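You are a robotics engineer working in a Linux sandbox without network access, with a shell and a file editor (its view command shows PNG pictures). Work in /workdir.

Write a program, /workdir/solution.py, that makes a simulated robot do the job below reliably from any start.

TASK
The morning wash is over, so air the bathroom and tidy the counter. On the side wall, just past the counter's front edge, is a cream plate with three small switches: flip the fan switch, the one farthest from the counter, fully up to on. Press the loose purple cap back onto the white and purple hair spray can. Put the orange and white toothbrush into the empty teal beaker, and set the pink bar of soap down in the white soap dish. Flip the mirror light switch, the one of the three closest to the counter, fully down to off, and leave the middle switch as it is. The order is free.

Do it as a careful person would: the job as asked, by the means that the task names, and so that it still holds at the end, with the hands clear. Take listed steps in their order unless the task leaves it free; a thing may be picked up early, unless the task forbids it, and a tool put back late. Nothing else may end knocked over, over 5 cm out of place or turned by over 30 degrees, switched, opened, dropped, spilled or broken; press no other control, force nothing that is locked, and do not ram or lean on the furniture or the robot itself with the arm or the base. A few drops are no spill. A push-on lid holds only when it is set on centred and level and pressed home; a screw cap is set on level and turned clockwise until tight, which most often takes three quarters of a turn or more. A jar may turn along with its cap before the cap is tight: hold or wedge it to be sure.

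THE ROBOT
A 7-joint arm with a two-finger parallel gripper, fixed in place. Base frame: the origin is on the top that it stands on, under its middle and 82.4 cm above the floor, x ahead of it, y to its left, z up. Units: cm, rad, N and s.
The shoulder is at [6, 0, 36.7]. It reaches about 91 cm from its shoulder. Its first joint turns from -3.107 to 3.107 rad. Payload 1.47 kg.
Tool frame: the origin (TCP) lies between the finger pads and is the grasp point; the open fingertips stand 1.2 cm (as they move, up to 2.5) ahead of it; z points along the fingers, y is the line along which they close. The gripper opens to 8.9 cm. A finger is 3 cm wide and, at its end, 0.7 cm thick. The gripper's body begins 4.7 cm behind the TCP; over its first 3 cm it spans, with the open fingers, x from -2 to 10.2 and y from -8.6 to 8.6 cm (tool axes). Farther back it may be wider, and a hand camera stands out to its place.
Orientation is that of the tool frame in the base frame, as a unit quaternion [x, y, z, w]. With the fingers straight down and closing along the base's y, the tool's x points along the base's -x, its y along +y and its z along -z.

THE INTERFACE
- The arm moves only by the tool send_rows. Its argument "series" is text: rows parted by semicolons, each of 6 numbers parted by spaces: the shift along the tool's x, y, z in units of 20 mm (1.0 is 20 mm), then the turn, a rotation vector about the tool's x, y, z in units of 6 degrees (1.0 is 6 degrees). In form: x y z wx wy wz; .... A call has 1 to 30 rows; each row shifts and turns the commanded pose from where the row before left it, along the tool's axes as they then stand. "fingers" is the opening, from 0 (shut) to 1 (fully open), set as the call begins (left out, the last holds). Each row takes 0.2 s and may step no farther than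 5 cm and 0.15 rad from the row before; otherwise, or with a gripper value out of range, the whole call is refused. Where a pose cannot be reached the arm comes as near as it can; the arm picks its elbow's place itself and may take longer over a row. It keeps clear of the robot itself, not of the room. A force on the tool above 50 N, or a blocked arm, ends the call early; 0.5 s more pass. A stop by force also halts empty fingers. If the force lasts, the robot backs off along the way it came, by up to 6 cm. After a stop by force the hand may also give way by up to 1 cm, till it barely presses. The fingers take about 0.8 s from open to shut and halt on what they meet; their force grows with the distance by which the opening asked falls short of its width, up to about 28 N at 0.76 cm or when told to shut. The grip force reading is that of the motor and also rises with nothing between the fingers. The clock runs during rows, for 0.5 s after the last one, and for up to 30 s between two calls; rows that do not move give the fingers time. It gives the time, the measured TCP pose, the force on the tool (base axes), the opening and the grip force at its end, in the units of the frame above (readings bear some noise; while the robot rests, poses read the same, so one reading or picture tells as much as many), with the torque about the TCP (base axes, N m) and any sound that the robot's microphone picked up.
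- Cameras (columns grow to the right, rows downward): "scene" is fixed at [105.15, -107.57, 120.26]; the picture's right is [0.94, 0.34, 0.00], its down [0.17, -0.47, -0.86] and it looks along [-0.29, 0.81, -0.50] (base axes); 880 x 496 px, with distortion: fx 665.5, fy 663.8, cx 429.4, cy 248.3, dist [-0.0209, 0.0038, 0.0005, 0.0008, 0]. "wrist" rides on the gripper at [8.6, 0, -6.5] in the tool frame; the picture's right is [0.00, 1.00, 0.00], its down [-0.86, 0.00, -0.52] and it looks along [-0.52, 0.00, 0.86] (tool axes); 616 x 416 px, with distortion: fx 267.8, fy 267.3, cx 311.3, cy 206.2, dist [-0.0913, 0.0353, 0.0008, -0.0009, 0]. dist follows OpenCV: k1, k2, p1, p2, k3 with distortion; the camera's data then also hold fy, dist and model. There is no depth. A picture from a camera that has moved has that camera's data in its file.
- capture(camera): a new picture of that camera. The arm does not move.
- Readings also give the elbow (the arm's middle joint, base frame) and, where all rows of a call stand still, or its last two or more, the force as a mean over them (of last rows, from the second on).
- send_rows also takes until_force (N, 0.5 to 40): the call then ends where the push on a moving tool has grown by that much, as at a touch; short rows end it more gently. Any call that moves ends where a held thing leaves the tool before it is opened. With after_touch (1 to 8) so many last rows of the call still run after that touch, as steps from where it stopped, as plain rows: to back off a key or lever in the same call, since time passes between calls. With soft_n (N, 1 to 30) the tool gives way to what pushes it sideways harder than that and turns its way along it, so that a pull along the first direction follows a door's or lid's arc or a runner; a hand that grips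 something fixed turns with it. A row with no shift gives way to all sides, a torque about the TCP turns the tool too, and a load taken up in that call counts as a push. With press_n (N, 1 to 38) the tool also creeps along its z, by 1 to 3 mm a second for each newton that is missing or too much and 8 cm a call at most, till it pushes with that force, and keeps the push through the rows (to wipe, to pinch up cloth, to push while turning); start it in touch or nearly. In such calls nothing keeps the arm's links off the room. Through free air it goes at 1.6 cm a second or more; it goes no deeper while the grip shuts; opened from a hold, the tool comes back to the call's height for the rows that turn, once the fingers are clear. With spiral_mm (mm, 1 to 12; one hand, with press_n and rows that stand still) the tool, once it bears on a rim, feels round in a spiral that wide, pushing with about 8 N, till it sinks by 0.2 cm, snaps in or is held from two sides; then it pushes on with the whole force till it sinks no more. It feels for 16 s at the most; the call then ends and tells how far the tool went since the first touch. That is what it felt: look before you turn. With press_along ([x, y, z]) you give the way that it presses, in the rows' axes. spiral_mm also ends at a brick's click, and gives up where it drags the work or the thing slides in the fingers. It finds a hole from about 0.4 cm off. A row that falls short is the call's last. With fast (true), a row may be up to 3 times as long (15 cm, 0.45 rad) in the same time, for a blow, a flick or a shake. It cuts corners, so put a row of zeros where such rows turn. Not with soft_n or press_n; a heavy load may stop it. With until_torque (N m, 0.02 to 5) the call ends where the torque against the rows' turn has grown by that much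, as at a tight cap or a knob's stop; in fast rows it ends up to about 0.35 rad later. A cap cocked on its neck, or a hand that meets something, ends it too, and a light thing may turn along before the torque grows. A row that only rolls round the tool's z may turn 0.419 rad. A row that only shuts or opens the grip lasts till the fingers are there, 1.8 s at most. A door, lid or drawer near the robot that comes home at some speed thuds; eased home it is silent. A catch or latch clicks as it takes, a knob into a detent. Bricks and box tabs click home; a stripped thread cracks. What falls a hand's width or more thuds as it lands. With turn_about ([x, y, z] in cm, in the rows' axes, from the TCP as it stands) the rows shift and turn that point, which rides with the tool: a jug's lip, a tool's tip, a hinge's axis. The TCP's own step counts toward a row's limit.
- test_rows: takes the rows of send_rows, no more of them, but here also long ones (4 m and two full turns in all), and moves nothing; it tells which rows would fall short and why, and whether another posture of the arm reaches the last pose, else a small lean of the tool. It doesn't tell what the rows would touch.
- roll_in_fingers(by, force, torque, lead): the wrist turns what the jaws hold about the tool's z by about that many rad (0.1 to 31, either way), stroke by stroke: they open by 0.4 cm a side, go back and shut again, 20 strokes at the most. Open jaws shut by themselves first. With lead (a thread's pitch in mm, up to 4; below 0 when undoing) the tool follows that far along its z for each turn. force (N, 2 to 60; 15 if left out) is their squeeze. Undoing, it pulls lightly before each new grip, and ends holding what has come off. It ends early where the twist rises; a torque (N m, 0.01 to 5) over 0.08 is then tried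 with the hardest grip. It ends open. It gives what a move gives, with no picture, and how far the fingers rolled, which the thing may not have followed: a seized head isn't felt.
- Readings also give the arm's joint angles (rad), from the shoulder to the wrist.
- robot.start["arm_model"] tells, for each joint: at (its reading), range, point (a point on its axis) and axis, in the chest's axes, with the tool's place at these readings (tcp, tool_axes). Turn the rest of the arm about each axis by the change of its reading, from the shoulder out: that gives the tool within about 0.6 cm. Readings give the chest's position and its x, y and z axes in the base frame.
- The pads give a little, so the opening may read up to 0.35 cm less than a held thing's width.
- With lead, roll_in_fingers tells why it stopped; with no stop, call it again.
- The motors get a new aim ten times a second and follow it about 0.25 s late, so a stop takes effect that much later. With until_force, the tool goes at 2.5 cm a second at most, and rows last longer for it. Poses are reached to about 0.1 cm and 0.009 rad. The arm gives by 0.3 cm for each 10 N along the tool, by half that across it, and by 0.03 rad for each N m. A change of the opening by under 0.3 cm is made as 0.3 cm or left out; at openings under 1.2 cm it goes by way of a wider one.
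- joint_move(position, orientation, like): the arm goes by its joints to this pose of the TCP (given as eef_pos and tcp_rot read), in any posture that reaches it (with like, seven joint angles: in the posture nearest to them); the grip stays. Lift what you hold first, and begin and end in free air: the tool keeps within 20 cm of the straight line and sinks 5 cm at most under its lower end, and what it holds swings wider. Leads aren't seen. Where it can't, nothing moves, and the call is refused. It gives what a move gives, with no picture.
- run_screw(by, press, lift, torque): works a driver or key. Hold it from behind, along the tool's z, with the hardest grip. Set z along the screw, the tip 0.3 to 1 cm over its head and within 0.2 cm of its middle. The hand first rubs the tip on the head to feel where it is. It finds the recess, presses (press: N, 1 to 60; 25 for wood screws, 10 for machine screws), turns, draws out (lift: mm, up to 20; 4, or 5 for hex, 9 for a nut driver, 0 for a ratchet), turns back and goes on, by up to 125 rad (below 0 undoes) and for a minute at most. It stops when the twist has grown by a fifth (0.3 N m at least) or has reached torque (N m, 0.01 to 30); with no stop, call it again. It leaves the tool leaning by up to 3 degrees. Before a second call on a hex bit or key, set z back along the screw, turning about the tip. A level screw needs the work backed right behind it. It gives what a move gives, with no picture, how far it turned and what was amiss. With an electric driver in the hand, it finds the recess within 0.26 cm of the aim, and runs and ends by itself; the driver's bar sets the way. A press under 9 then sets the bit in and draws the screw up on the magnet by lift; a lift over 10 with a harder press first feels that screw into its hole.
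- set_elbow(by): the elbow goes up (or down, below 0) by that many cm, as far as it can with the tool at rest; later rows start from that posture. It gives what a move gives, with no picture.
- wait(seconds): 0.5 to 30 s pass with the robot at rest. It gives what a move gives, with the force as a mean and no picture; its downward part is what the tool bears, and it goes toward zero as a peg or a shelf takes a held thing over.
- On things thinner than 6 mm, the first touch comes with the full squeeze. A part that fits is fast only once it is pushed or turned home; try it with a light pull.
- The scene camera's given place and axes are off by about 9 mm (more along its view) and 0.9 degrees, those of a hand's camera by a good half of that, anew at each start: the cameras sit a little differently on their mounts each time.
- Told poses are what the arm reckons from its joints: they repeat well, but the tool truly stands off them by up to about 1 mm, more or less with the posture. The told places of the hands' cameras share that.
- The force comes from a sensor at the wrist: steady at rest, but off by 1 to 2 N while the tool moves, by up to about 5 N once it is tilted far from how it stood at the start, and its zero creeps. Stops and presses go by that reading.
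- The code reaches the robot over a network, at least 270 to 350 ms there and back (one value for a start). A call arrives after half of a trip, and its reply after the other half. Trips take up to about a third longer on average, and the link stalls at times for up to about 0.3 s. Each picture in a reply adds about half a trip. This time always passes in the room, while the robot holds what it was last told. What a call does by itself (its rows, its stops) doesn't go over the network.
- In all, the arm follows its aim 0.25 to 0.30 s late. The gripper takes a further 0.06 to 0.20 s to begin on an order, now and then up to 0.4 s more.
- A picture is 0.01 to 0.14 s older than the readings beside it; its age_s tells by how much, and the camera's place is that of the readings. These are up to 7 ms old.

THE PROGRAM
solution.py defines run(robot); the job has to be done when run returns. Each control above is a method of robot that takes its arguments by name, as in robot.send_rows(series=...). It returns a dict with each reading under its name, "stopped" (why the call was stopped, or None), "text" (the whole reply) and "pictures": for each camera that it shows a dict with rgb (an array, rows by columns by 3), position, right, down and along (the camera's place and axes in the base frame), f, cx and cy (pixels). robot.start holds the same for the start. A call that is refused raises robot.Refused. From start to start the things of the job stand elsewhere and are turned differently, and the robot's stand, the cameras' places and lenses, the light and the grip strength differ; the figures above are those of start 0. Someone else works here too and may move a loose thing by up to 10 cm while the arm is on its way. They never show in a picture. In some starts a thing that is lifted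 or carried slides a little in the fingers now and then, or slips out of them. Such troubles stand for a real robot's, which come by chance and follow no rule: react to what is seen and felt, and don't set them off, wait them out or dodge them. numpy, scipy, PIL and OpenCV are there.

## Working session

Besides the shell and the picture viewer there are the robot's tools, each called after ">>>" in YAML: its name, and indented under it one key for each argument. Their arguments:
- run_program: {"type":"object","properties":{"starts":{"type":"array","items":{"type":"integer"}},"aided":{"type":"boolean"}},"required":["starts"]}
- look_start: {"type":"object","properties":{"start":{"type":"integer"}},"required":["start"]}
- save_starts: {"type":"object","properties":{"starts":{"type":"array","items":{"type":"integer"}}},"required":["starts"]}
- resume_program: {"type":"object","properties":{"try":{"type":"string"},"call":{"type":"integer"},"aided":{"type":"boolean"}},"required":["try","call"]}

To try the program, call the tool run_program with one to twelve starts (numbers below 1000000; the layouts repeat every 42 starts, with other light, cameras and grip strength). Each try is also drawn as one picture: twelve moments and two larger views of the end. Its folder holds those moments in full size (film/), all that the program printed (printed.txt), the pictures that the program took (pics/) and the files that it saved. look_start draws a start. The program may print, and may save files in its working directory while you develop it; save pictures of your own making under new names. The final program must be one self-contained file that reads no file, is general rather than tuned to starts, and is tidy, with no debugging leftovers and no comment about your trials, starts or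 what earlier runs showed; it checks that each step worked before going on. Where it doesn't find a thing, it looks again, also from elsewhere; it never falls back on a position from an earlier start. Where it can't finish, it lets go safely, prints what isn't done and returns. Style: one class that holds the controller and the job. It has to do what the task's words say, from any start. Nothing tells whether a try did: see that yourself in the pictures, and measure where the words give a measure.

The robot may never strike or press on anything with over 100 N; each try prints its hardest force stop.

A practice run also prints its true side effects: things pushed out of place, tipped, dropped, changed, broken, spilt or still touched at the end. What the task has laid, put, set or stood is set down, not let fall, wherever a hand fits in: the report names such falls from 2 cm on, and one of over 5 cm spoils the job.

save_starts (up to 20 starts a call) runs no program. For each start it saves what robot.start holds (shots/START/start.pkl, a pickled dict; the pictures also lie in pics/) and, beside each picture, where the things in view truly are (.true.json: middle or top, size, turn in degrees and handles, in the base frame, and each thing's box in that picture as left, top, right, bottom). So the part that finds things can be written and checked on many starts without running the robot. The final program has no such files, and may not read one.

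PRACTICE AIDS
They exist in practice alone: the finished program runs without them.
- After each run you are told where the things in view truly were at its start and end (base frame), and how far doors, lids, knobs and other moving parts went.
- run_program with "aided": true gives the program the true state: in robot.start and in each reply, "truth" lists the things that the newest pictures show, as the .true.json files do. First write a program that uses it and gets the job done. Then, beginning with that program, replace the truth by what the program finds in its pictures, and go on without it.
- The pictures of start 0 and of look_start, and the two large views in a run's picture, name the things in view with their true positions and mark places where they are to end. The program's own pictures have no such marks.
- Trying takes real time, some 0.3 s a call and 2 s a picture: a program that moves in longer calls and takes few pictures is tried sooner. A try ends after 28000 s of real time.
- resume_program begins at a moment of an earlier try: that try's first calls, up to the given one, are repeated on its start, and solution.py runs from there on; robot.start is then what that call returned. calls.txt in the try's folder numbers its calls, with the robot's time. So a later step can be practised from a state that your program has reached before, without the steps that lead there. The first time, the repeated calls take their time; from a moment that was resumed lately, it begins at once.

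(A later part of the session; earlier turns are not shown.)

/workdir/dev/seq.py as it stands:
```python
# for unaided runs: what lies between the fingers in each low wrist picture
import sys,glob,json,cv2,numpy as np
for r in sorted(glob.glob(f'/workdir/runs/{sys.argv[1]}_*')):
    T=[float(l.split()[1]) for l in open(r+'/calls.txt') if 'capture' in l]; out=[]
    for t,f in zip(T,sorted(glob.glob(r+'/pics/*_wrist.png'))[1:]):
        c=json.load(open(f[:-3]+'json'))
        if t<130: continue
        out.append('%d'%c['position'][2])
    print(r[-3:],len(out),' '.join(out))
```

>>> run_program:
  starts: [222,223,224,225,226,227,228,229,230,231,232,233]
  aided: false

```text
start 222: the program ran to its end; ended at 561 s after 306 calls; force stops 0; side effects: none; picture: runs/063_start222/film.png
truly, at the start (base frame, cm): fan switch middle [93.4, -36.6, 32.0], turned to -26.0 degrees (shut -26.0, open 26.0); hair spray can middle [61.1, -0.5, 7.7], turned 180.0 degrees; toothbrush middle [75.8, -10.2, 0.8], turned -27.0 degrees; tooth beaker middle [71.2, 4.8, 5.0], turned 35.0 degrees; bar of soap middle [27.8, 11.6, 1.5], turned 76.0 degrees; soap dish middle [33.1, -7.8, 1.2], turned 5.0 degrees; mirror light switch middle [93.4, -27.4, 33.2], turned to 26.0 degrees (shut -26.0, open 26.0)
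truly, at the end (base frame, cm): fan switch middle [93.4, -36.6, 33.2], turned to 25.5 degrees (shut -26.0, open 26.0); hair spray can middle [61.2, -0.4, 7.7], turned 179.0 degrees; toothbrush middle [71.5, 3.0, 9.0], turned -80.0 degrees; tooth beaker middle [71.2, 4.8, 5.0], turned 35.0 degrees; bar of soap middle [32.9, -7.6, 2.4], turned 5.0 degrees; soap dish middle [33.1, -7.7, 1.2], turned 5.0 degrees; mirror light switch middle [93.4, -27.4, 32.0], turned to -26.0 degrees (shut -26.0, open 26.0); lid middle [61.2, -0.4, 14.4], turned -7.0 degrees; hair dryer plug middle [92.0, 20.0, 19.6], turned -90.0 degrees; hairbrush middle [48.5, 14.6, 2.0], turned 4.0 degrees; hair dryer cord middle [73.0, 28.5, 1.8]; hair dryer middle [47.6, 31.6, 2.6], turned -54.0 degrees; top right drawer middle [70.9, 7.9, -15.2], slid to 0.0 (shut 0.0, open 42.0); toothbrush charger plug middle [92.0, 40.0, 19.6], turned -90.0 degrees; dryer nozzle middle [38.5, 23.7, 2.8], turned -54.0 degrees; toothbrush head middle [74.0, 48.7, 20.4], turned 0.0 degrees
truly, parts that move: fan switch turns from -26 (shut) to 26 (open) degrees: -26 at the start, -26 to 25.8 on the way, 25.5 at the end; mirror light switch turns from -26 (shut) to 26 (open) degrees: 26 at the start, -26 to 26 on the way, -26 at the end; hair dryer switch slides from 0 (shut) to 30 (open) mm: -0 at the start, -0 to -0 on the way, -0 at the end; ceiling light switch turns from -26 (shut) to 26 (open) degrees: 26 at the start, 26 to 26 on the way, 26 at the end; top right drawer slides from 0 (shut) to 420 (open) mm: 0 at the start, 0 to 0 on the way, 0 at the end; shampoo bottle flip lid turns from 0 (shut) to 150 (open) degrees: -0 at the start, -0 to -0 on the way, -0 at the end; toothbrush button slides from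 0 (shut) to 2 (open) mm: -0 at the start, -0 to -0 on the way, -0 at the end; right cupboard door turns from 0 (shut) to 105 (open) degrees: 0 at the start, 0 to 0 on the way, 0 at the end
The job is done.

start 223: the program ran to its end; ended at 449 s after 252 calls; force stops 0; side effects: none; picture: runs/063_start223/film.png
truly, at the start (base frame, cm): fan switch middle [88.4, 36.6, 32.0], turned to -26.0 degrees (shut -26.0, open 26.0); hair spray can middle [59.5, 49.9, 7.7], turned -98.0 degrees; toothbrush middle [44.6, 32.9, 0.8], turned 8.0 degrees; tooth beaker middle [41.0, 52.2, 5.0], turned -31.0 degrees; bar of soap middle [24.3, 18.6, 1.5], turned -165.0 degrees; soap dish middle [29.0, 34.6, 1.2], turned 45.0 degrees; mirror light switch middle [81.9, 43.1, 33.2], turned to 26.0 degrees (shut -26.0, open 26.0)
truly, at the end (base frame, cm): fan switch middle [88.4, 36.6, 33.2], turned to 26.0 degrees (shut -26.0, open 26.0); hair spray can middle [59.5, 49.9, 7.7], turned -98.0 degrees; toothbrush middle [41.6, 53.9, 9.0], turned 66.0 degrees; tooth beaker middle [41.0, 52.2, 5.0], turned -31.0 degrees; bar of soap middle [29.0, 34.5, 2.4], turned -135.0 degrees; soap dish middle [29.0, 34.6, 1.2], turned 45.0 degrees; mirror light switch middle [81.9, 43.1, 32.0], turned to -26.0 degrees (shut -26.0, open 26.0); lid middle [59.5, 49.9, 14.4], turned 59.0 degrees; hairbrush middle [20.4, 41.1, 2.0], turned 49.0 degrees; hair dryer plug middle [47.4, 75.6, 19.6], turned -45.0 degrees; hair dryer cord middle [28.0, 68.3, 1.8]; hair dryer middle [7.8, 52.5, 2.6], turned -9.0 degrees; dryer nozzle middle [6.9, 40.4, 2.8], turned -9.0 degrees; hair dryer switch middle [6.5, 55.5, 2.3], slid to -0.0 (shut 0.0, open 3.0); top right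 drawer middle [41.0, 52.2, -15.2], slid to 0.0 (shut 0.0, open 42.0); toothbrush charger plug middle [33.2, 89.8, 19.6], turned -45.0 degrees
truly, parts that move: fan switch turns from -26 (shut) to 26 (open) degrees: -26 at the start, -26 to 26 on the way, 26 at the end; mirror light switch turns from -26 (shut) to 26 (open) degrees: 26 at the start, -26 to 26 on the way, -26 at the end; ceiling light switch turns from -26 (shut) to 26 (open) degrees: 26 at the start, 26 to 26 on the way, 26 at the end; top right drawer slides from 0 (shut) to 420 (open) mm: 0 at the start, 0 to 0 on the way, 0 at the end; right cupboard door turns from 0 (shut) to 105 (open) degrees: 0 at the start, 0 to 0 on the way, 0 at the end; hair dryer switch slides from 0 (shut) to 30 (open) mm: -0 at the start, -0 to -0 on the way, -0 at the end; middle right drawer slides from 0 (shut) to 420 (open) mm: 0 at the start, 0 to 0 on the way, 0 at the end
The job is done.

start 224: the program ran to its end; ended at 1006 s after 563 calls; force stops 0; side effects: none; picture: runs/063_start224/film.png
truly, at the start (base frame, cm): fan switch middle [92.0, 40.2, 32.0], turned to -26.0 degrees (shut -26.0, open 26.0); hair spray can middle [44.0, 36.3, 7.7], turned -69.0 degrees; toothbrush middle [62.3, 50.7, 0.8], turned -145.0 degrees; tooth beaker middle [46.9, 52.2, 5.0], turned -64.0 degrees; bar of soap middle [14.1, 23.0, 1.5], turned 24.0 degrees; soap dish middle [32.5, 38.2, 1.2], turned 45.0 degrees; mirror light switch middle [85.5, 46.7, 33.2], turned to 26.0 degrees (shut -26.0, open 26.0)
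truly, at the end (base frame, cm): fan switch middle [92.0, 40.2, 33.2], turned to 25.9 degrees (shut -26.0, open 26.0); hair spray can middle [43.9, 36.3, 7.7], turned -68.0 degrees; toothbrush middle [48.0, 53.0, 9.0], turned 36.0 degrees; tooth beaker middle [46.5, 51.8, 5.0], turned -64.0 degrees; bar of soap middle [32.6, 38.3, 2.4], turned 45.0 degrees; soap dish middle [32.5, 38.2, 1.2], turned 45.0 degrees; mirror light switch middle [85.5, 46.7, 32.0], turned to -26.0 degrees (shut -26.0, open 26.0); lid middle [43.9, 36.3, 14.4], turned 41.0 degrees; hairbrush middle [24.0, 44.6, 2.0], turned 49.0 degrees; hair dryer plug middle [50.9, 79.2, 19.6], turned -45.0 degrees; hair dryer middle [11.3, 56.0, 2.6], turned -9.0 degrees; hair dryer cord middle [31.5, 71.8, 1.8]; dryer nozzle middle [10.4, 44.0, 2.8], turned -9.0 degrees; top right drawer middle [44.6, 55.8, -15.2], slid to 0.0 (shut 0.0, open 42.0); hair dryer switch middle [10.1, 59.0, 2.3], slid to -0.0 (shut 0.0, open 3.0)
truly, parts that move: fan switch turns from -26 (shut) to 26 (open) degrees: -26 at the start, -26 to 26 on the way, 25.9 at the end; mirror light switch turns from -26 (shut) to 26 (open) degrees: 26 at the start, -26 to 26 on the way, -26 at the end; hair dryer switch slides from 0 (shut) to 30 (open) mm: -0 at the start, -0 to -0 on the way, -0 at the end; ceiling light switch turns from -26 (shut) to 26 (open) degrees: 26 at the start, 26 to 26 on the way, 26 at the end; right cupboard door turns from 0 (shut) to 105 (open) degrees: 0 at the start, 0 to 0 on the way, 0 at the end; top right drawer slides from 0 (shut) to 420 (open) mm: 0 at the start, 0 to 0 on the way, 0 at the end; middle right drawer slides from 0 (shut) to 420 (open) mm: 0 at the start, 0 to 0 on the way,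 0 at the end; toothbrush button slides from 0 (shut) to 2 (open) mm: -0 at the start, -0 to -0 on the way, -0 at the end
The job is done.

start 225: the program ran to its end; ended at 454 s after 252 calls; force stops 0; side effects: none; picture: runs/063_start225/film.png
truly, at the start (base frame, cm): fan switch middle [33.1, -84.9, 32.0], turned to -26.0 degrees (shut -26.0, open 26.0); hair spray can middle [46.1, -52.5, 7.7], turned -107.0 degrees; toothbrush middle [28.9, -47.6, 0.8], turned -60.0 degrees; tooth beaker middle [61.7, -48.9, 5.0], turned -34.0 degrees; bar of soap middle [8.3, -21.4, 1.5], turned -63.0 degrees; soap dish middle [48.3, -37.0, 1.2], turned -145.0 degrees; mirror light switch middle [39.6, -78.4, 33.2], turned to 26.0 degrees (shut -26.0, open 26.0)
truly, at the end (base frame, cm): fan switch middle [33.1, -84.9, 33.2], turned to 26.0 degrees (shut -26.0, open 26.0); hair spray can middle [46.1, -52.7, 7.7], turned -108.0 degrees; toothbrush middle [63.4, -49.6, 9.0], turned -35.0 degrees; tooth beaker middle [61.7, -48.8, 5.0], turned -35.0 degrees; bar of soap middle [48.4, -36.9, 2.4], turned 34.0 degrees; soap dish middle [48.3, -37.0, 1.2], turned -145.0 degrees; mirror light switch middle [39.6, -78.4, 32.0], turned to -26.0 degrees (shut -26.0, open 26.0); lid middle [46.1, -52.7, 14.4], turned -65.0 degrees; hair dryer plug middle [72.1, -43.8, 19.6], turned -135.0 degrees; hair dryer cord middle [64.7, -24.4, 1.8]; hairbrush middle [37.5, -16.9, 2.0], turned -41.0 degrees; top right drawer middle [48.7, -37.5, -15.2], slid to 0.0 (shut 0.0, open 42.0); toothbrush charger cord middle [83.4, -22.9, 7.4]; hair dryer middle [49.0, -4.2, 2.6], turned -99.0 degrees; ceiling light switch middle [36.4, -81.6, 33.2], turned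 to 26.0 degrees (shut -26.0, open 26.0)
truly, parts that move: fan switch turns from -26 (shut) to 26 (open) degrees: -26 at the start, -26 to 26 on the way, 26 at the end; mirror light switch turns from -26 (shut) to 26 (open) degrees: 26 at the start, -26 to 26 on the way, -26 at the end; hair dryer switch slides from 0 (shut) to 30 (open) mm: -0 at the start, -0 to -0 on the way, -0 at the end; ceiling light switch turns from -26 (shut) to 26 (open) degrees: 26 at the start, 26 to 26 on the way, 26 at the end; top right drawer slides from 0 (shut) to 420 (open) mm: 0 at the start, 0 to 0 on the way, 0 at the end; right cupboard door turns from 0 (shut) to 105 (open) degrees: 0 at the start, 0 to 0 on the way, 0 at the end; middle right drawer slides from 0 (shut) to 420 (open) mm: 0 at the start, 0 to 0 on the way, 0 at the end
The job is done.

start 226: the program ran to its end; ended at 463 s after 258 calls; force stops 0; side effects: none; picture: runs/063_start226/film.png
truly, at the start (base frame, cm): fan switch middle [88.4, 29.6, 32.0], turned to -26.0 degrees (shut -26.0, open 26.0); hair spray can middle [59.3, 39.7, 7.7], turned -4.0 degrees; toothbrush middle [43.5, 22.1, 0.8], turned 69.0 degrees; tooth beaker middle [42.1, 44.2, 5.0], turned -67.0 degrees; bar of soap middle [25.7, 13.1, 1.5], turned 2.0 degrees; soap dish middle [29.0, 27.6, 1.2], turned 45.0 degrees; mirror light switch middle [81.9, 36.1, 33.2], turned to 26.0 degrees (shut -26.0, open 26.0)
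truly, at the end (base frame, cm): fan switch middle [88.4, 29.6, 33.2], turned to 26.0 degrees (shut -26.0, open 26.0); hair spray can middle [59.1, 39.2, 7.7], turned -3.0 degrees; toothbrush middle [42.2, 46.0, 9.0], turned 81.0 degrees; tooth beaker middle [42.1, 44.2, 5.0], turned -67.0 degrees; bar of soap middle [29.0, 27.8, 2.4], turned 45.0 degrees; soap dish middle [29.0, 27.6, 1.2], turned 45.0 degrees; mirror light switch middle [81.9, 36.1, 32.0], turned to -26.0 degrees (shut -26.0, open 26.0); lid middle [59.1, 39.2, 14.4], turned 7.0 degrees; hairbrush middle [20.4, 34.0, 2.0], turned 49.0 degrees; hair dryer plug middle [47.4, 68.6, 19.6], turned -45.0 degrees; hair dryer cord middle [27.9, 61.2, 1.8]; hair dryer middle [7.8, 45.4, 2.6], turned -9.0 degrees; dryer nozzle middle [6.9, 33.4, 2.8], turned -9.0 degrees; top right drawer middle [41.0, 45.2, -15.2], slid to 0.0 (shut 0.0, open 42.0); hair dryer switch middle [6.5, 48.4, 2.3], slid to -0.0 (shut 0.0, open 3.0); toothbrush charger plug middle [33.2, 82.7, 19.6], turned -45.0 degrees
truly, parts that move: fan switch turns from -26 (shut) to 26 (open) degrees: -26 at the start, -26 to 26 on the way, 26 at the end; mirror light switch turns from -26 (shut) to 26 (open) degrees: 26 at the start, -26 to 26 on the way, -26 at the end; hair dryer switch slides from 0 (shut) to 30 (open) mm: -0 at the start, -0 to -0 on the way, -0 at the end; ceiling light switch turns from -26 (shut) to 26 (open) degrees: 26 at the start, 26 to 26 on the way, 26 at the end; top right drawer slides from 0 (shut) to 420 (open) mm: 0 at the start, 0 to 0 on the way, 0 at the end; right cupboard door turns from 0 (shut) to 105 (open) degrees: 0 at the start, 0 to 0 on the way, 0 at the end; middle right drawer slides from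 0 (shut) to 420 (open) mm: 0 at the start, 0 to 0 on the way, 0 at the end
The job is done.

start 227: the program ran to its end; ended at 529 s after 283 calls; force stops 0; side effects: none; picture: runs/063_start227/film.png
truly, at the start (base frame, cm): fan switch middle [93.4, -36.6, 32.0], turned to -26.0 degrees (shut -26.0, open 26.0); hair spray can middle [77.0, -1.1, 7.7], turned 91.0 degrees; toothbrush middle [69.3, -7.4, 0.8], turned -72.0 degrees; tooth beaker middle [69.2, 9.3, 5.0], turned 135.0 degrees; bar of soap middle [22.9, -8.6, 1.5], turned -95.0 degrees; soap dish middle [27.0, 11.1, 1.2], turned -146.0 degrees; mirror light switch middle [93.4, -27.4, 33.2], turned to 26.0 degrees (shut -26.0, open 26.0)
truly, at the end (base frame, cm): fan switch middle [93.4, -36.6, 33.2], turned to 25.7 degrees (shut -26.0, open 26.0); hair spray can middle [77.0, -1.1, 7.7], turned 89.0 degrees; toothbrush middle [70.8, 10.2, 9.0], turned 24.0 degrees; tooth beaker middle [69.2, 9.3, 5.0], turned 135.0 degrees; bar of soap middle [27.1, 10.9, 2.4], turned -145.0 degrees; soap dish middle [27.0, 11.1, 1.2], turned -146.0 degrees; mirror light switch middle [93.4, -27.4, 32.0], turned to -26.0 degrees (shut -26.0, open 26.0); lid middle [77.0, -1.1, 14.4], turned 38.0 degrees; hairbrush middle [48.5, 14.6, 2.0], turned 4.0 degrees; hair dryer plug middle [92.0, 20.0, 19.6], turned -90.0 degrees; hair dryer cord middle [73.0, 28.5, 1.8]; hair dryer middle [47.6, 31.6, 2.6], turned -54.0 degrees; hair dryer switch middle [48.8, 34.6, 2.3], slid to -0.0 (shut 0.0, open 3.0); dryer nozzle middle [38.5, 23.7, 2.8], turned -54.0 degrees; top right drawer middle [70.9, 7.9, -15.2], slid to 0.0 (shut 0.0, open 42.0); toothbrush charger plug middle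 [92.0, 40.0, 19.6], turned -90.0 degrees
truly, parts that move: fan switch turns from -26 (shut) to 26 (open) degrees: -26 at the start, -26 to 25.7 on the way, 25.7 at the end; mirror light switch turns from -26 (shut) to 26 (open) degrees: 26 at the start, -26 to 26 on the way, -26 at the end; hair dryer switch slides from 0 (shut) to 30 (open) mm: -0 at the start, -0 to -0 on the way, -0 at the end; ceiling light switch turns from -26 (shut) to 26 (open) degrees: 26 at the start, 26 to 26 on the way, 26 at the end; top right drawer slides from 0 (shut) to 420 (open) mm: 0 at the start, 0 to 0 on the way, 0 at the end; right cupboard door turns from 0 (shut) to 105 (open) degrees: 0 at the start, 0 to 0 on the way, 0 at the end; left cupboard door turns from 0 (shut) to 105 (open) degrees: 0 at the start, 0 to 0 on the way, 0 at the end; middle right drawer slides from 0 (shut) to 420 (open) mm: 0 at the start, 0 to 0 on the way, 0 at the end
The job is done.

start 228: the program ran to its end; ended at 627 s after 342 calls; force stops 0; side effects: none; picture: runs/063_start228/film.png
truly, at the start (base frame, cm): fan switch middle [93.4, -36.6, 32.0], turned to -26.0 degrees (shut -26.0, open 26.0); hair spray can middle [64.7, -2.9, 7.7], turned -70.0 degrees; toothbrush middle [65.0, -8.0, 0.8], turned 0.0 degrees; tooth beaker middle [53.3, 2.7, 5.0], turned -93.0 degrees; bar of soap middle [28.2, -11.3, 1.5], turned -118.0 degrees; soap dish middle [27.0, 10.6, 1.2], turned 151.0 degrees; mirror light switch middle [93.4, -27.4, 33.2], turned to 26.0 degrees (shut -26.0, open 26.0)
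truly, at the end (base frame, cm): fan switch middle [93.4, -36.6, 33.2], turned to 25.4 degrees (shut -26.0, open 26.0); hair spray can middle [64.8, -2.9, 7.7], turned -70.0 degrees; toothbrush middle [51.8, 1.7, 9.0], turned -143.0 degrees; tooth beaker middle [53.3, 2.7, 5.0], turned -93.0 degrees; bar of soap middle [27.0, 10.4, 2.4], turned 152.0 degrees; soap dish middle [27.0, 10.6, 1.2], turned 151.0 degrees; mirror light switch middle [93.4, -27.4, 32.0], turned to -26.0 degrees (shut -26.0, open 26.0); lid middle [64.8, -2.9, 14.4], turned -10.0 degrees; hairbrush middle [48.5, 14.6, 2.0], turned 4.0 degrees; dryer nozzle middle [38.5, 23.7, 2.8], turned -54.0 degrees; hair dryer middle [47.6, 31.6, 2.6], turned -54.0 degrees; refill cap middle [35.0, 38.5, 18.9], turned -6.0 degrees; hair dryer switch middle [48.8, 34.6, 2.3], slid to -0.0 (shut 0.0, open 3.0); soap refill bottle middle [35.0, 38.5, 9.8], turned -6.0 degrees; comb middle [22.0, 25.5, 0.2], turned -7.0 degrees; hair dryer cord middle [72.9, 28.7, 1.8]
truly, parts that move: fan switch turns from -26 (shut) to 26 (open) degrees: -26 at the start, -26 to 26 on the way, 25.4 at the end; mirror light switch turns from -26 (shut) to 26 (open) degrees: 26 at the start, -26 to 26 on the way, -26 at the end; hair dryer switch slides from 0 (shut) to 30 (open) mm: -0 at the start, -0 to -0 on the way, -0 at the end; ceiling light switch turns from -26 (shut) to 26 (open) degrees: 26 at the start, 26 to 26 on the way, 26 at the end; right cupboard door turns from 0 (shut) to 105 (open) degrees: 0 at the start, 0 to 0 on the way, 0 at the end; shampoo bottle flip lid turns from 0 (shut) to 150 (open) degrees: -0 at the start, -0 to -0 on the way, -0 at the end; top right drawer slides from 0 (shut) to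 420 (open) mm: 0 at the start, 0 to 0 on the way, 0 at the end; middle right drawer slides from 0 (shut) to 420 (open) mm: 0 at the start, 0 to 0 on the way, 0 at the end
The job is done.

start 229: the program ran to its end; ended at 438 s after 231 calls; force stops 0; side effects: none; picture: runs/063_start229/film.png
truly, at the start (base frame, cm): fan switch middle [93.4, -36.6, 32.0], turned to -26.0 degrees (shut -26.0, open 26.0); hair spray can middle [79.3, 0.3, 7.7], turned 37.0 degrees; toothbrush middle [78.3, -12.0, 0.8], turned -153.0 degrees; tooth beaker middle [89.0, 8.6, 5.0], turned -20.0 degrees; bar of soap middle [30.1, 7.7, 1.5], turned 25.0 degrees; soap dish middle [57.0, -0.1, 1.2], turned -136.0 degrees; mirror light switch middle [93.4, -27.4, 33.2], turned to 26.0 degrees (shut -26.0, open 26.0); refill cap middle [35.0, 38.5, 18.9], turned -6.0 degrees
truly, at the end (base frame, cm): fan switch middle [93.4, -36.6, 33.2], turned to 25.7 degrees (shut -26.0, open 26.0); hair spray can middle [79.1, 0.2, 7.7], turned 37.0 degrees; toothbrush middle [91.1, 8.5, 9.5], turned -2.0 degrees; tooth beaker middle [89.0, 8.6, 5.0], turned -20.0 degrees; bar of soap middle [57.0, 0.1, 2.4], turned 44.0 degrees; soap dish middle [57.0, -0.1, 1.2], turned -136.0 degrees; mirror light switch middle [93.4, -27.4, 32.0], turned to -26.0 degrees (shut -26.0, open 26.0); lid middle [79.1, 0.2, 14.4], turned 39.0 degrees; hair dryer plug middle [92.0, 20.0, 19.6], turned -90.0 degrees; hair dryer cord middle [73.0, 28.5, 1.8]; hairbrush middle [48.5, 14.6, 2.0], turned 4.0 degrees; toothbrush charger cord middle [85.2, 42.8, 7.4]; top right drawer middle [70.9, 7.9, -15.2], slid to 0.0 (shut 0.0, open 42.0); hair dryer middle [47.6, 31.6, 2.6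], turned -54.0 degrees; toothbrush head middle [74.0, 48.7, 20.4], turned 0.0 degrees; electric toothbrush middle [74.0, 49.0, 9.5], turned 0.0 degrees
truly, parts that move: fan switch turns from -26 (shut) to 26 (open) degrees: -26 at the start, -26 to 26 on the way, 25.7 at the end; mirror light switch turns from -26 (shut) to 26 (open) degrees: 26 at the start, -26 to 26 on the way, -26 at the end; hair dryer switch slides from 0 (shut) to 30 (open) mm: -0 at the start, -0 to -0 on the way, -0 at the end; ceiling light switch turns from -26 (shut) to 26 (open) degrees: 26 at the start, 26 to 26 on the way, 26 at the end; shampoo bottle flip lid turns from 0 (shut) to 150 (open) degrees: -0 at the start, -0 to -0 on the way, -0 at the end; top right drawer slides from 0 (shut) to 420 (open) mm: 0 at the start, 0 to 0 on the way, 0 at the end; middle right drawer slides from 0 (shut) to 420 (open) mm: 0 at the start, 0 to 0 on the way, 0 at the end
The job is done.

start 230: the program ran to its end; ended at 488 s after 262 calls; force stops 0; side effects: none; picture: runs/063_start230/film.png
truly, at the start (base frame, cm): fan switch middle [84.9, 33.1, 32.0], turned to -26.0 degrees (shut -26.0, open 26.0); hair spray can middle [48.0, 41.4, 7.7], turned 67.0 degrees; toothbrush middle [58.5, 40.8, 0.8], turned -146.0 degrees; tooth beaker middle [38.1, 49.1, 5.0], turned 128.0 degrees; bar of soap middle [18.1, 19.7, 1.5], turned 164.0 degrees; soap dish middle [35.3, 21.6, 1.2], turned 36.0 degrees; mirror light switch middle [78.4, 39.6, 33.2], turned to 26.0 degrees (shut -26.0, open 26.0)
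truly, at the end (base frame, cm): fan switch middle [84.9, 33.1, 33.2], turned to 26.0 degrees (shut -26.0, open 26.0); hair spray can middle [47.8, 41.1, 7.7], turned 68.0 degrees; toothbrush middle [37.8, 50.9, 9.0], turned 102.0 degrees; tooth beaker middle [38.1, 49.1, 5.0], turned 128.0 degrees; bar of soap middle [35.4, 21.4, 2.4], turned -143.0 degrees; soap dish middle [35.3, 21.6, 1.2], turned 36.0 degrees; mirror light switch middle [78.4, 39.6, 32.0], turned to -26.0 degrees (shut -26.0, open 26.0); lid middle [47.8, 41.1, 14.4], turned 85.0 degrees; hair dryer plug middle [43.8, 72.1, 19.6], turned -45.0 degrees; hairbrush middle [16.9, 37.5, 2.0], turned 49.0 degrees; hair dryer cord middle [24.4, 64.7, 1.8]; hair dryer middle [4.2, 49.0, 2.6], turned -9.0 degrees; top right drawer middle [37.5, 48.7, -15.2], slid to 0.0 (shut 0.0, open 42.0); dryer nozzle middle [3.4, 36.9, 2.8], turned -9.0 degrees; hair dryer switch middle [3.0, 51.9, 2.3], slid to -0.0 (shut 0.0, open 3.0); toothbrush charger cord middle [22.9, 83.4, 7.4]
truly, parts that move: fan switch turns from -26 (shut) to 26 (open) degrees: -26 at the start, -26 to 26 on the way, 26 at the end; mirror light switch turns from -26 (shut) to 26 (open) degrees: 26 at the start, -26 to 26 on the way, -26 at the end; top right drawer slides from 0 (shut) to 420 (open) mm: 0 at the start, 0 to 0 on the way, 0 at the end; ceiling light switch turns from -26 (shut) to 26 (open) degrees: 26 at the start, 26 to 26 on the way, 26 at the end; hair dryer switch slides from 0 (shut) to 30 (open) mm: -0 at the start, -0 to -0 on the way, -0 at the end; right cupboard door turns from 0 (shut) to 105 (open) degrees: 0 at the start, 0 to 0 on the way, 0 at the end; middle right drawer slides from 0 (shut) to 420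 (open) mm: 0 at the start, 0 to 0 on the way, 0 at the end
The job is done.

start 231: the program ran to its end; ended at 505 s after 277 calls; force stops 0; side effects: none; picture: runs/063_start231/film.png
truly, at the start (base frame, cm): fan switch middle [93.4, -36.6, 32.0], turned to -26.0 degrees (shut -26.0, open 26.0); hair spray can middle [81.4, -11.1, 7.7], turned -80.0 degrees; toothbrush middle [61.0, -11.2, 0.8], turned -8.0 degrees; tooth beaker middle [66.0, -2.7, 5.0], turned -133.0 degrees; bar of soap middle [30.4, 0.4, 1.5], turned 65.0 degrees; soap dish middle [50.0, 4.0, 1.2], turned 0.0 degrees; mirror light switch middle [93.4, -27.4, 33.2], turned to 26.0 degrees (shut -26.0, open 26.0)
truly, at the end (base frame, cm): fan switch middle [93.4, -36.6, 33.2], turned to 25.4 degrees (shut -26.0, open 26.0); hair spray can middle [81.5, -11.3, 7.7], turned -80.0 degrees; toothbrush middle [67.8, -3.0, 9.0], turned -6.0 degrees; tooth beaker middle [66.0, -2.7, 5.0], turned -133.0 degrees; bar of soap middle [50.1, 4.0, 2.4], turned -1.0 degrees; soap dish middle [50.0, 4.0, 1.2], turned 0.0 degrees; mirror light switch middle [93.4, -27.4, 32.0], turned to -26.0 degrees (shut -26.0, open 26.0); lid middle [81.5, -11.3, 14.4], turned -10.0 degrees; hairbrush middle [48.5, 14.6, 2.0], turned 4.0 degrees; hair dryer middle [47.6, 31.6, 2.6], turned -54.0 degrees; hair dryer plug middle [92.0, 20.0, 19.6], turned -90.0 degrees; hair dryer cord middle [73.0, 28.5, 1.8]; dryer nozzle middle [38.5, 23.7, 2.8], turned -54.0 degrees; top right drawer middle [70.9, 7.9, -15.2], slid to 0.0 (shut 0.0, open 42.0); ceiling light switch middle [93.4, -32.0, 33.2], turned to 26.0 degrees (shut -26.0, open 26.0); hair dryer switch middle [48.8,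 34.6, 2.3], slid to -0.0 (shut 0.0, open 3.0)
truly, parts that move: fan switch turns from -26 (shut) to 26 (open) degrees: -26 at the start, -26 to 26 on the way, 25.4 at the end; mirror light switch turns from -26 (shut) to 26 (open) degrees: 26 at the start, -26 to 26 on the way, -26 at the end; hair dryer switch slides from 0 (shut) to 30 (open) mm: -0 at the start, -0 to -0 on the way, -0 at the end; ceiling light switch turns from -26 (shut) to 26 (open) degrees: 26 at the start, 26 to 26 on the way, 26 at the end; top right drawer slides from 0 (shut) to 420 (open) mm: 0 at the start, 0 to 0 on the way, 0 at the end; right cupboard door turns from 0 (shut) to 105 (open) degrees: 0 at the start, 0 to 0 on the way, 0 at the end; middle right drawer slides from 0 (shut) to 420 (open) mm: 0 at the start, 0 to 0 on the way, 0 at the end
The job is done.

start 232: the program ran to its end; ended at 536 s after 308 calls; force stops 0; side effects: none; picture: runs/063_start232/film.png
truly, at the start (base frame, cm): fan switch middle [92.0, 40.2, 32.0], turned to -26.0 degrees (shut -26.0, open 26.0); hair spray can middle [61.1, 55.6, 7.7], turned 72.0 degrees; toothbrush middle [52.0, 33.3, 0.8], turned 30.0 degrees; tooth beaker middle [45.1, 47.6, 5.0], turned 109.0 degrees; bar of soap middle [36.2, 38.2, 1.5], turned -52.0 degrees; soap dish middle [13.6, 25.2, 1.2], turned -36.0 degrees; mirror light switch middle [85.5, 46.7, 33.2], turned to 26.0 degrees (shut -26.0, open 26.0)
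truly, at the end (base frame, cm): fan switch middle [92.0, 40.2, 33.2], turned to 25.5 degrees (shut -26.0, open 26.0); hair spray can middle [61.1, 55.5, 7.7], turned 72.0 degrees; toothbrush middle [47.2, 48.9, 9.8], turned 23.0 degrees; tooth beaker middle [45.1, 47.6, 5.0], turned 109.0 degrees; bar of soap middle [13.8, 29.3, 2.4], turned 140.0 degrees; soap dish middle [13.9, 29.2, 1.2], turned -40.0 degrees; mirror light switch middle [85.5, 46.7, 32.0], turned to -26.0 degrees (shut -26.0, open 26.0); lid middle [61.1, 55.5, 14.4], turned 34.0 degrees; hairbrush middle [24.0, 44.6, 2.0], turned 49.0 degrees; hair dryer middle [11.3, 56.0, 2.6], turned -9.0 degrees; hair dryer plug middle [50.9, 79.2, 19.6], turned -45.0 degrees; hair dryer cord middle [31.5, 71.8, 1.8]; dryer nozzle middle [10.4, 44.0, 2.8], turned -9.0 degrees; top right drawer middle [44.6, 55.8, -15.2], slid to 0.0 (shut 0.0, open 42.0); hair dryer switch middle [10.1, 59.0, 2.3], slid to -0.0 (shut 0.0, open 3.0)
truly, parts that move: fan switch turns from -26 (shut) to 26 (open) degrees: -26 at the start, -26 to 26 on the way, 25.5 at the end; mirror light switch turns from -26 (shut) to 26 (open) degrees: 26 at the start, -26 to 26 on the way, -26 at the end; hair dryer switch slides from 0 (shut) to 30 (open) mm: -0 at the start, -0 to -0 on the way, -0 at the end; ceiling light switch turns from -26 (shut) to 26 (open) degrees: 26 at the start, 26 to 26 on the way, 26 at the end; shampoo bottle flip lid turns from 0 (shut) to 150 (open) degrees: -0 at the start, -0 to -0 on the way, -0 at the end; top right drawer slides from 0 (shut) to 420 (open) mm: 0 at the start, 0 to 0 on the way, 0 at the end; middle right drawer slides from 0 (shut) to 420 (open) mm: 0 at the start, 0 to 0 on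 the way, 0 at the end
The job is done.

start 233: the program ran to its end; ended at 540 s after 303 calls; force stops 0; side effects: none; picture: runs/063_start233/film.png
truly, at the start (base frame, cm): fan switch middle [84.9, 33.1, 32.0], turned to -26.0 degrees (shut -26.0, open 26.0); hair spray can middle [51.0, 32.7, 7.7], turned 149.0 degrees; toothbrush middle [52.3, 44.5, 0.8], turned -139.0 degrees; tooth beaker middle [39.6, 45.1, 5.0], turned -108.0 degrees; bar of soap middle [33.1, 17.5, 1.5], turned 98.0 degrees; soap dish middle [27.2, 28.5, 1.2], turned 38.0 degrees; mirror light switch middle [78.4, 39.6, 33.2], turned to 26.0 degrees (shut -26.0, open 26.0)
truly, at the end (base frame, cm): fan switch middle [84.9, 33.1, 33.2], turned to 26.0 degrees (shut -26.0, open 26.0); hair spray can middle [51.0, 32.6, 7.7], turned 148.0 degrees; toothbrush middle [40.5, 46.7, 9.0], turned 63.0 degrees; tooth beaker middle [39.6, 45.1, 5.0], turned -108.0 degrees; bar of soap middle [27.3, 28.7, 2.4], turned 38.0 degrees; soap dish middle [27.2, 28.5, 1.2], turned 38.0 degrees; mirror light switch middle [78.4, 39.6, 32.0], turned to -26.0 degrees (shut -26.0, open 26.0); lid middle [51.0, 32.6, 14.4], turned 25.0 degrees; hairbrush middle [16.9, 37.5, 2.0], turned 49.0 degrees; hair dryer plug middle [43.8, 72.1, 19.6], turned -45.0 degrees; hair dryer cord middle [24.4, 64.7, 1.8]; hair dryer middle [4.2, 49.0, 2.6], turned -9.0 degrees; top right drawer middle [37.5, 48.7, -15.2], slid to 0.0 (shut 0.0, open 42.0); dryer nozzle middle [3.4, 36.9, 2.8], turned -9.0 degrees; hair dryer switch middle [3.0, 51.9, 2.3], slid to -0.0 (shut 0.0, open 3.0)
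truly, parts that move: fan switch turns from -26 (shut) to 26 (open) degrees: -26 at the start, -26 to 26 on the way, 26 at the end; mirror light switch turns from -26 (shut) to 26 (open) degrees: 26 at the start, -26 to 26 on the way, -26 at the end; ceiling light switch turns from -26 (shut) to 26 (open) degrees: 26 at the start, 26 to 26 on the way, 26 at the end; top right drawer slides from 0 (shut) to 420 (open) mm: 0 at the start, 0 to 0 on the way, 0 at the end; right cupboard door turns from 0 (shut) to 105 (open) degrees: 0 at the start, 0 to 0 on the way, 0 at the end; hair dryer switch slides from 0 (shut) to 30 (open) mm: -0 at the start, -0 to -0 on the way, -0 at the end; middle right drawer slides from 0 (shut) to 420 (open) mm: 0 at the start, 0 to 0 on the way, 0 at the end
The job is done.
```

```bash
cd /workdir && python3 dev/seq.py 063; cat dev/ush.py; ls runs/063_start224; head -5 runs/063_start224/calls.txt
```

```text
222 32 39 30 21 15 31 21 16 33 31 21 16 31 29 29 33 28 18 13 33 28 18 13 28 18 33 23 13 8 45 37 26 33
223 26 39 24 14 9 33 26 16 11 27 17 12 33 31 20 16 31 28 28 33 25 15 10 44 37 25 33
224 76 39 25 15 10 33 25 15 10 26 16 11 33 32 22 17 33 33 33 33 33 33 33 32 22 17 32 22 33 33 33 33 33 33 33 32 22 17 24 14 33 33 33 33 33 33 33 29 19 14 29 27 27 40 29 27 27 40 29 27 27 29 19 29 19 14 30 28 28 33 25 15 10 44 36 25 33
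225 26 39 23 13 8 24 14 9 33 32 22 17 32 29 30 33 25 15 10 32 25 15 10 44 37 26 33
226 26 40 23 13 8 24 14 9 32 28 18 13 28 26 26 33 24 14 9 33 27 17 12 43 35 24 33
227 28 39 32 22 17 32 22 33 30 20 15 30 21 16 33 32 22 17 32 30 30 33 28 18 13 43 36 24 33
228 38 39 23 13 8 24 14 9 33 30 21 15 30 28 28 33 23 13 8 23 13 33 31 21 15 33 28 18 13 28 17 33 30 20 16 29 22 11 33
229 22 39 26 16 11 27 17 12 33 31 21 16 31 29 29 33 23 13 8 45 37 26 33
230 26 39 25 15 10 33 24 14 9 25 15 10 33 28 18 13 28 26 26 33 25 15 10 23 16 5 33
231 28 39 26 16 11 27 17 12 33 31 21 16 31 29 29 33 31 21 15 30 20 33 25 15 10 44 37 25 32
232 33 39 25 15 10 6 6 6 33 24 14 9 33 25 15 10 26 16 11 33 32 22 17 32 29 29 33 28 18 12 43 36 24 33
233 32 39 27 17 12 28 18 13 33 29 19 14 29 27 27 33 25 15 10 33 25 15 10 25 15 33 25 15 10 44 37 25 33
import sys,glob,cv2,numpy as np
r,t0,t1=sys.argv[1],float(sys.argv[2]),float(sys.argv[3]); k=int(sys.argv[4]) if len(sys.argv)>4 else 1
T=[float(l.split()[1]) for l in open(f'/workdir/runs/{r}/calls.txt') if 'capture' in l]
F=[(t,f) for t,f in zip(T,sorted(glob.glob(f'/workdir/runs/{r}/pics/*_wrist.png'))[1:]) if t0<=t<=t1][::k][:30]
ims=[]
for t,f in F:
    im=cv2.resize(cv2.imread(f),(246,166),interpolation=cv2.INTER_AREA); cv2.putText(im,f'{f[-13:-10]} {t:.0f}s',(3,14),0,.45,(0,255,255),1); ims.append(im)
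while len(ims)%6: ims.append(ims[0]*0)
cv2.imwrite('/workdir/view/a.png',np.vstack([np.hstack(ims[i:i+6]) for i in range(0,len(ims),6)]))
calls.txt
film
film.png
pics
printed.txt
solution.py
1 0.2 s capture
2 2.9 s joint_move
3 5.0 s joint_move
4 7.2 s joint_move
5 8.7 s wait
```

View /workdir/runs/063_start224/film.png

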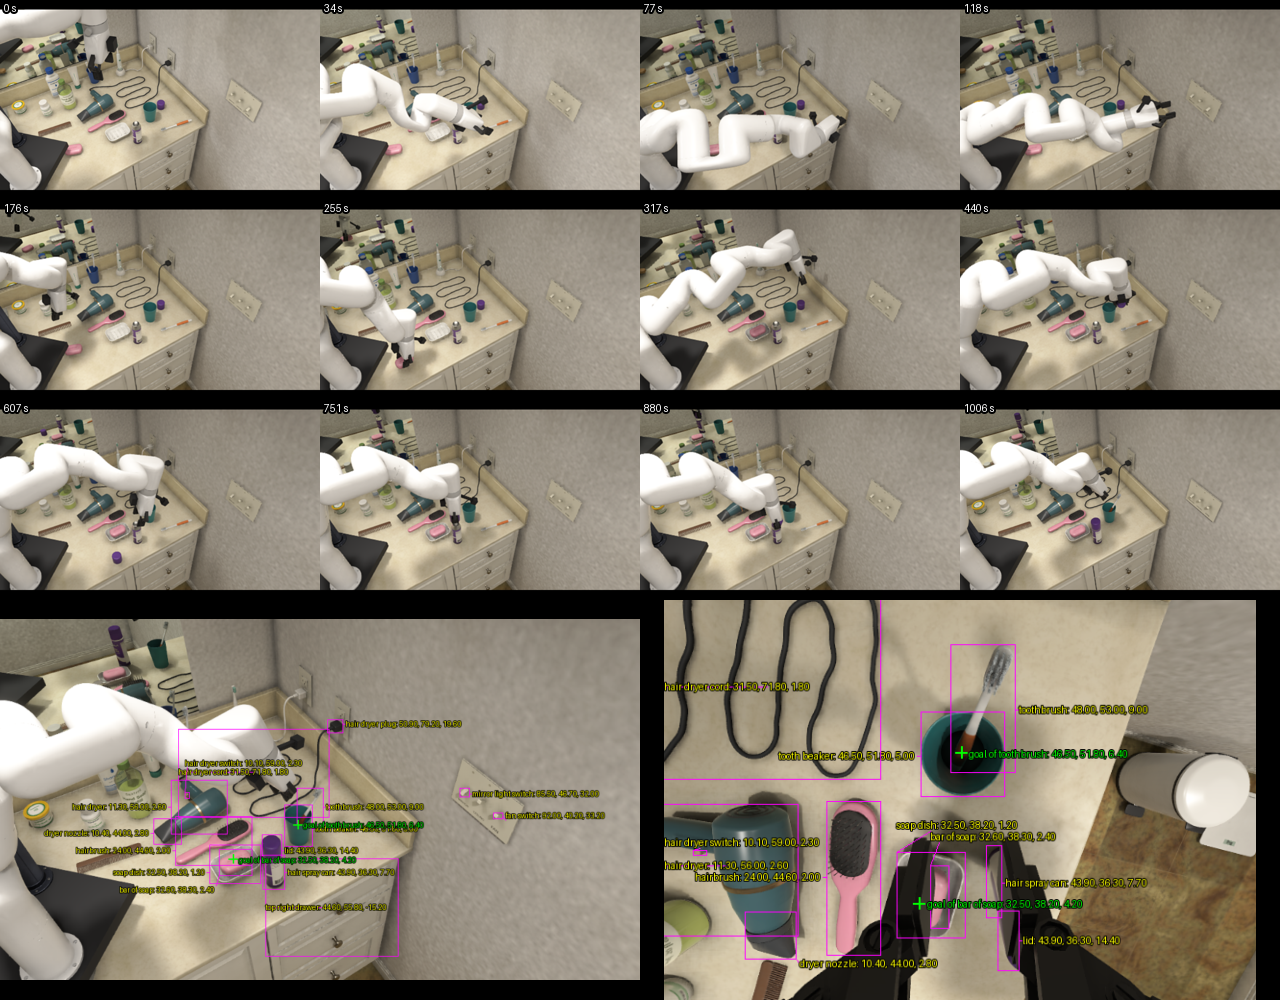

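```bash
cd /workdir && python3 dev/ush.py 063_start224 305 590 && cp view/a.png view/b.png && python3 dev/ush.py 063_start224 590 920; awk '$2>330 && $2<400' runs/063_start224/calls.txt | head -60
```

```text
169 331.0 s wait
170 331.4 s capture
171 334.4 s send_rows
172 335.9 s wait
173 337.1 s send_rows
174 338.4 s wait
175 340.6 s send_rows
176 342.1 s wait
177 344.2 s send_rows
178 345.6 s wait
179 348.7 s send_rows
180 350.1 s wait
181 351.9 s joint_move
182 353.2 s joint_move
183 354.6 s wait
184 354.9 s capture
185 357.2 s joint_move
186 358.5 s wait
187 358.8 s capture
188 360.1 s joint_move
189 361.4 s wait
190 361.8 s capture
191 363.9 s joint_move
192 365.9 s joint_move
193 367.3 s wait
194 367.6 s capture
195 369.6 s joint_move
196 371.4 s joint_move
197 373.3 s joint_move
198 375.1 s joint_move
199 376.6 s wait
200 376.9 s capture
201 379.1 s joint_move
202 381.2 s joint_move
203 382.5 s wait
204 382.9 s capture
205 385.1 s joint_move
206 386.9 s joint_move
207 388.6 s joint_move
208 390.4 s joint_move
209 391.7 s wait
210 392.0 s capture
211 395.7 s send_rows
212 397.1 s wait
213 398.7 s joint_move
```

View /workdir/view/b.png

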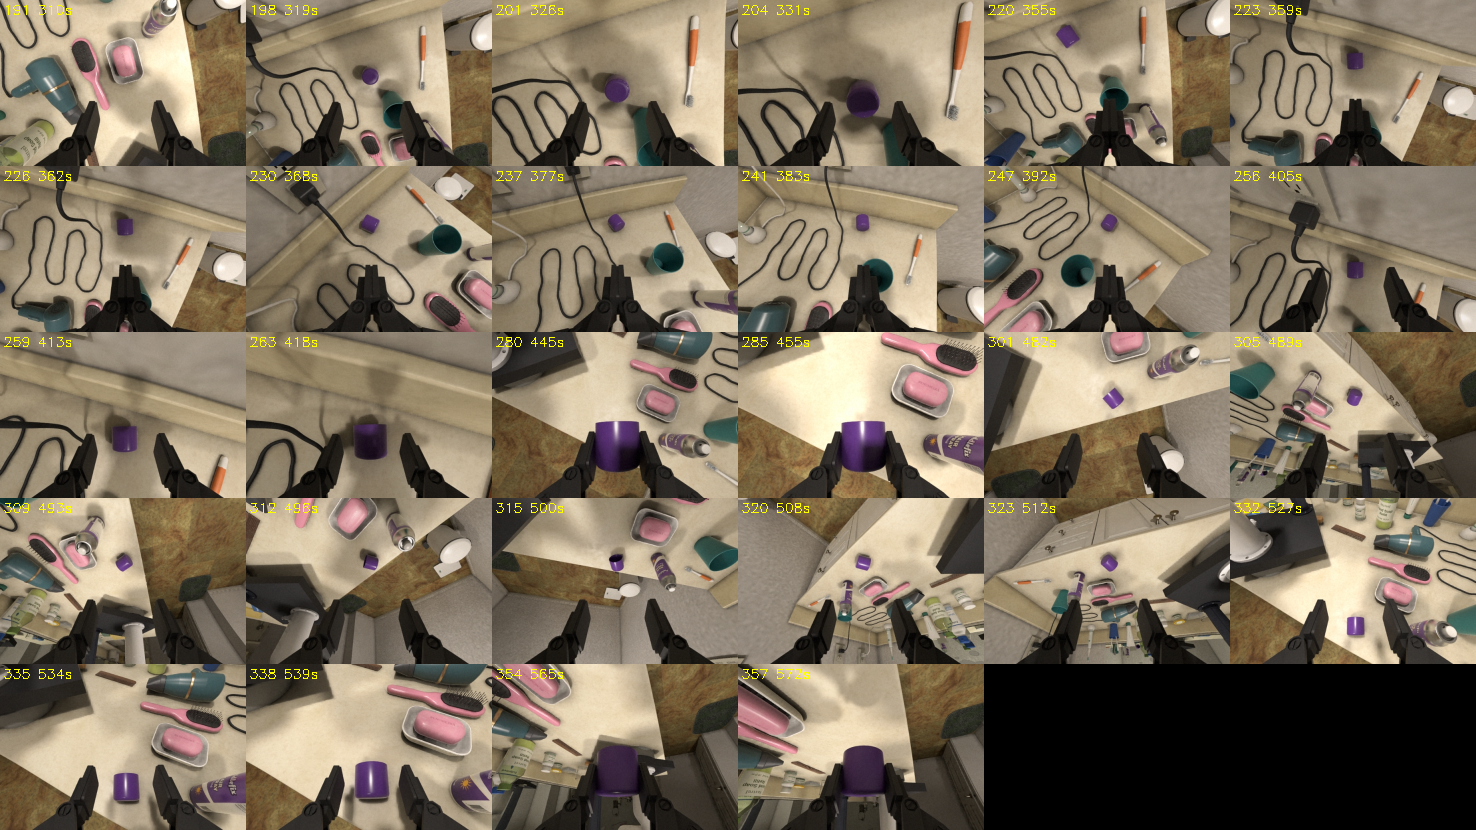

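View /workdir/view/a.png

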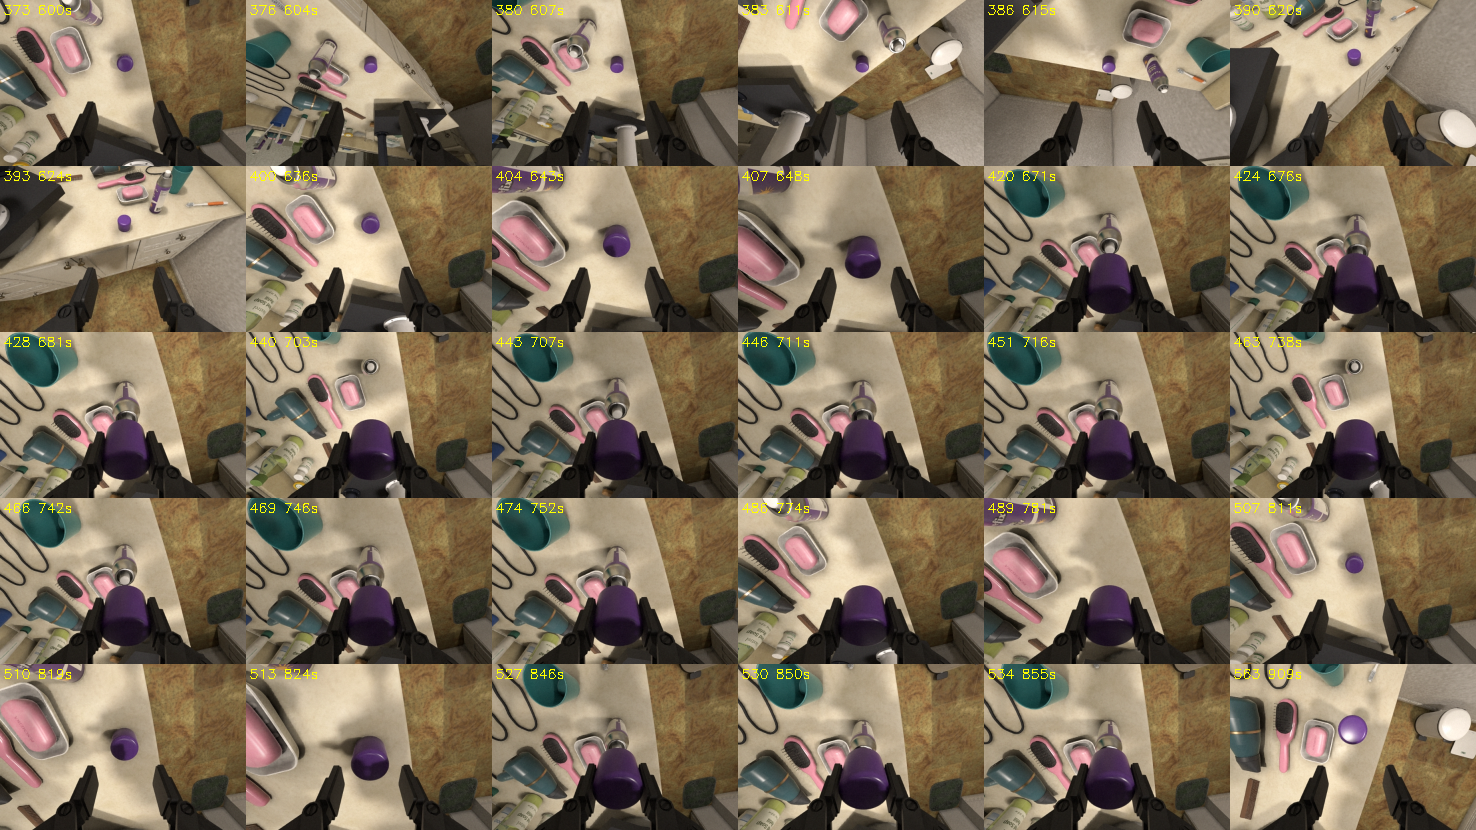

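```bash
cd /workdir && awk '$2>645 && $2<712' runs/063_start224/calls.txt; awk '$2>845 && $2<910' runs/063_start224/calls.txt; cat mk.sh; ls dev; cat runs/063_start224/pics/428_wrist.json
```

```text
358 646.5 s send_rows
359 647.9 s wait
360 648.3 s capture
361 651.0 s send_rows
362 652.3 s wait
363 653.9 s send_rows
364 655.2 s wait
365 657.2 s send_rows
366 658.6 s wait
367 660.7 s send_rows
368 662.1 s wait
369 665.2 s send_rows
370 666.5 s wait
371 669.1 s joint_move
372 670.4 s wait
373 670.7 s capture
374 673.9 s send_rows
375 675.4 s wait
376 675.7 s capture
377 677.4 s send_rows
378 678.7 s wait
379 681.0 s wait
380 681.3 s capture
381 683.4 s wait
382 686.2 s send_rows
383 687.5 s wait
384 692.0 s send_rows
385 693.4 s wait
386 695.5 s send_rows
387 696.9 s wait
388 698.4 s send_rows
389 699.7 s wait
390 701.3 s joint_move
391 702.6 s wait
392 702.9 s capture
393 705.0 s joint_move
394 706.4 s wait
395 706.7 s capture
396 709.2 s send_rows
397 710.5 s wait
398 710.9 s capture
474 845.1 s wait
475 845.5 s capture
476 847.8 s send_rows
477 849.2 s wait
478 849.5 s capture
479 851.0 s send_rows
480 852.3 s wait
481 854.7 s wait
482 855.0 s capture
483 857.1 s wait
484 859.9 s send_rows
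485 861.2 s wait
486 863.3 s send_rows
487 864.7 s wait
488 868.4 s send_rows
489 869.8 s wait
490 871.9 s send_rows
491 873.2 s wait
492 875.6 s wait
493 879.2 s send_rows
494 880.5 s wait
495 884.7 s send_rows
496 886.0 s wait
497 888.1 s send_rows
498 889.4 s wait
499 891.7 s wait
500 895.0 s send_rows
501 896.3 s wait
502 897.8 s send_rows
503 899.1 s wait
504 901.2 s send_rows
505 902.6 s wait
506 904.0 s send_rows
507 905.4 s wait
508 907.6 s joint_move
509 908.9 s wait
510 909.2 s capture
#!/bin/bash
cd /workdir; cat src/a_base.py src/b_see.py src/c_arm.py src/c2_look.py src/d_plan.py src/e_job.py dev/rec.py dev/watch.py "$@" > solution.py; python3 -m py_compile solution.py
bk.py
c1.py
cal.pkl
cal.py
cal2.pkl
cal3.pkl
cams.py
capset.py
data.py
e1.py
e10.py
e11.py
e12.py
e2.py
e3.py
e4.py
e5.py
e6.py
e7.py
e8.py
e9.py
ed.py
explib.py
f1.py
f2.py
graze.py
inject.py
inject2.py
inject3.py
lib.py
logsheet.py
m1.py
m2.py
m3.py
map.py
mc.py
mc2.py
mcshow.py
p1.py
p10.py
p11.py
p12.py
p13.py
p14.py
p14_0.pkl
p14_1.pkl
p15.py
p2.py
p3.pkl
p3.py
p4.py
p5.py
p6.py
p7.py
p8.py
p9.py
pl.py
pl2.py
r1.py
r2.py
r3.py
r4.py
r5.py
r6.py
rb.py
rec.py
seq.py
sheet.py
show.py
st.py
state.py
strip.py
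stub.py
t1.py
tab.py
tab2.py
tab3.py
tp.py
tp_old.py
tr.sh
truecal.pkl
ush.py
v1.py
v2.py
v3.py
v4.py
v5.py
watch.py
wb.py
wb2.py
wb3.py
x1.py
x2.py
x3.py
{"position": [52.04, 39.54, 27.31], "right": [0.3414, -0.9399, 0.0048], "down": [-0.8065, -0.2903, 0.5151], "along": [-0.4827, -0.1797, -0.8571], "f": 267.8, "cx": 311.3, "cy": 206.2, "fy": 267.3, "dist": [-0.0913, 0.0353, 0.0008, -0.0009, 0], "model": "radial", "age_s": 0.104}
```

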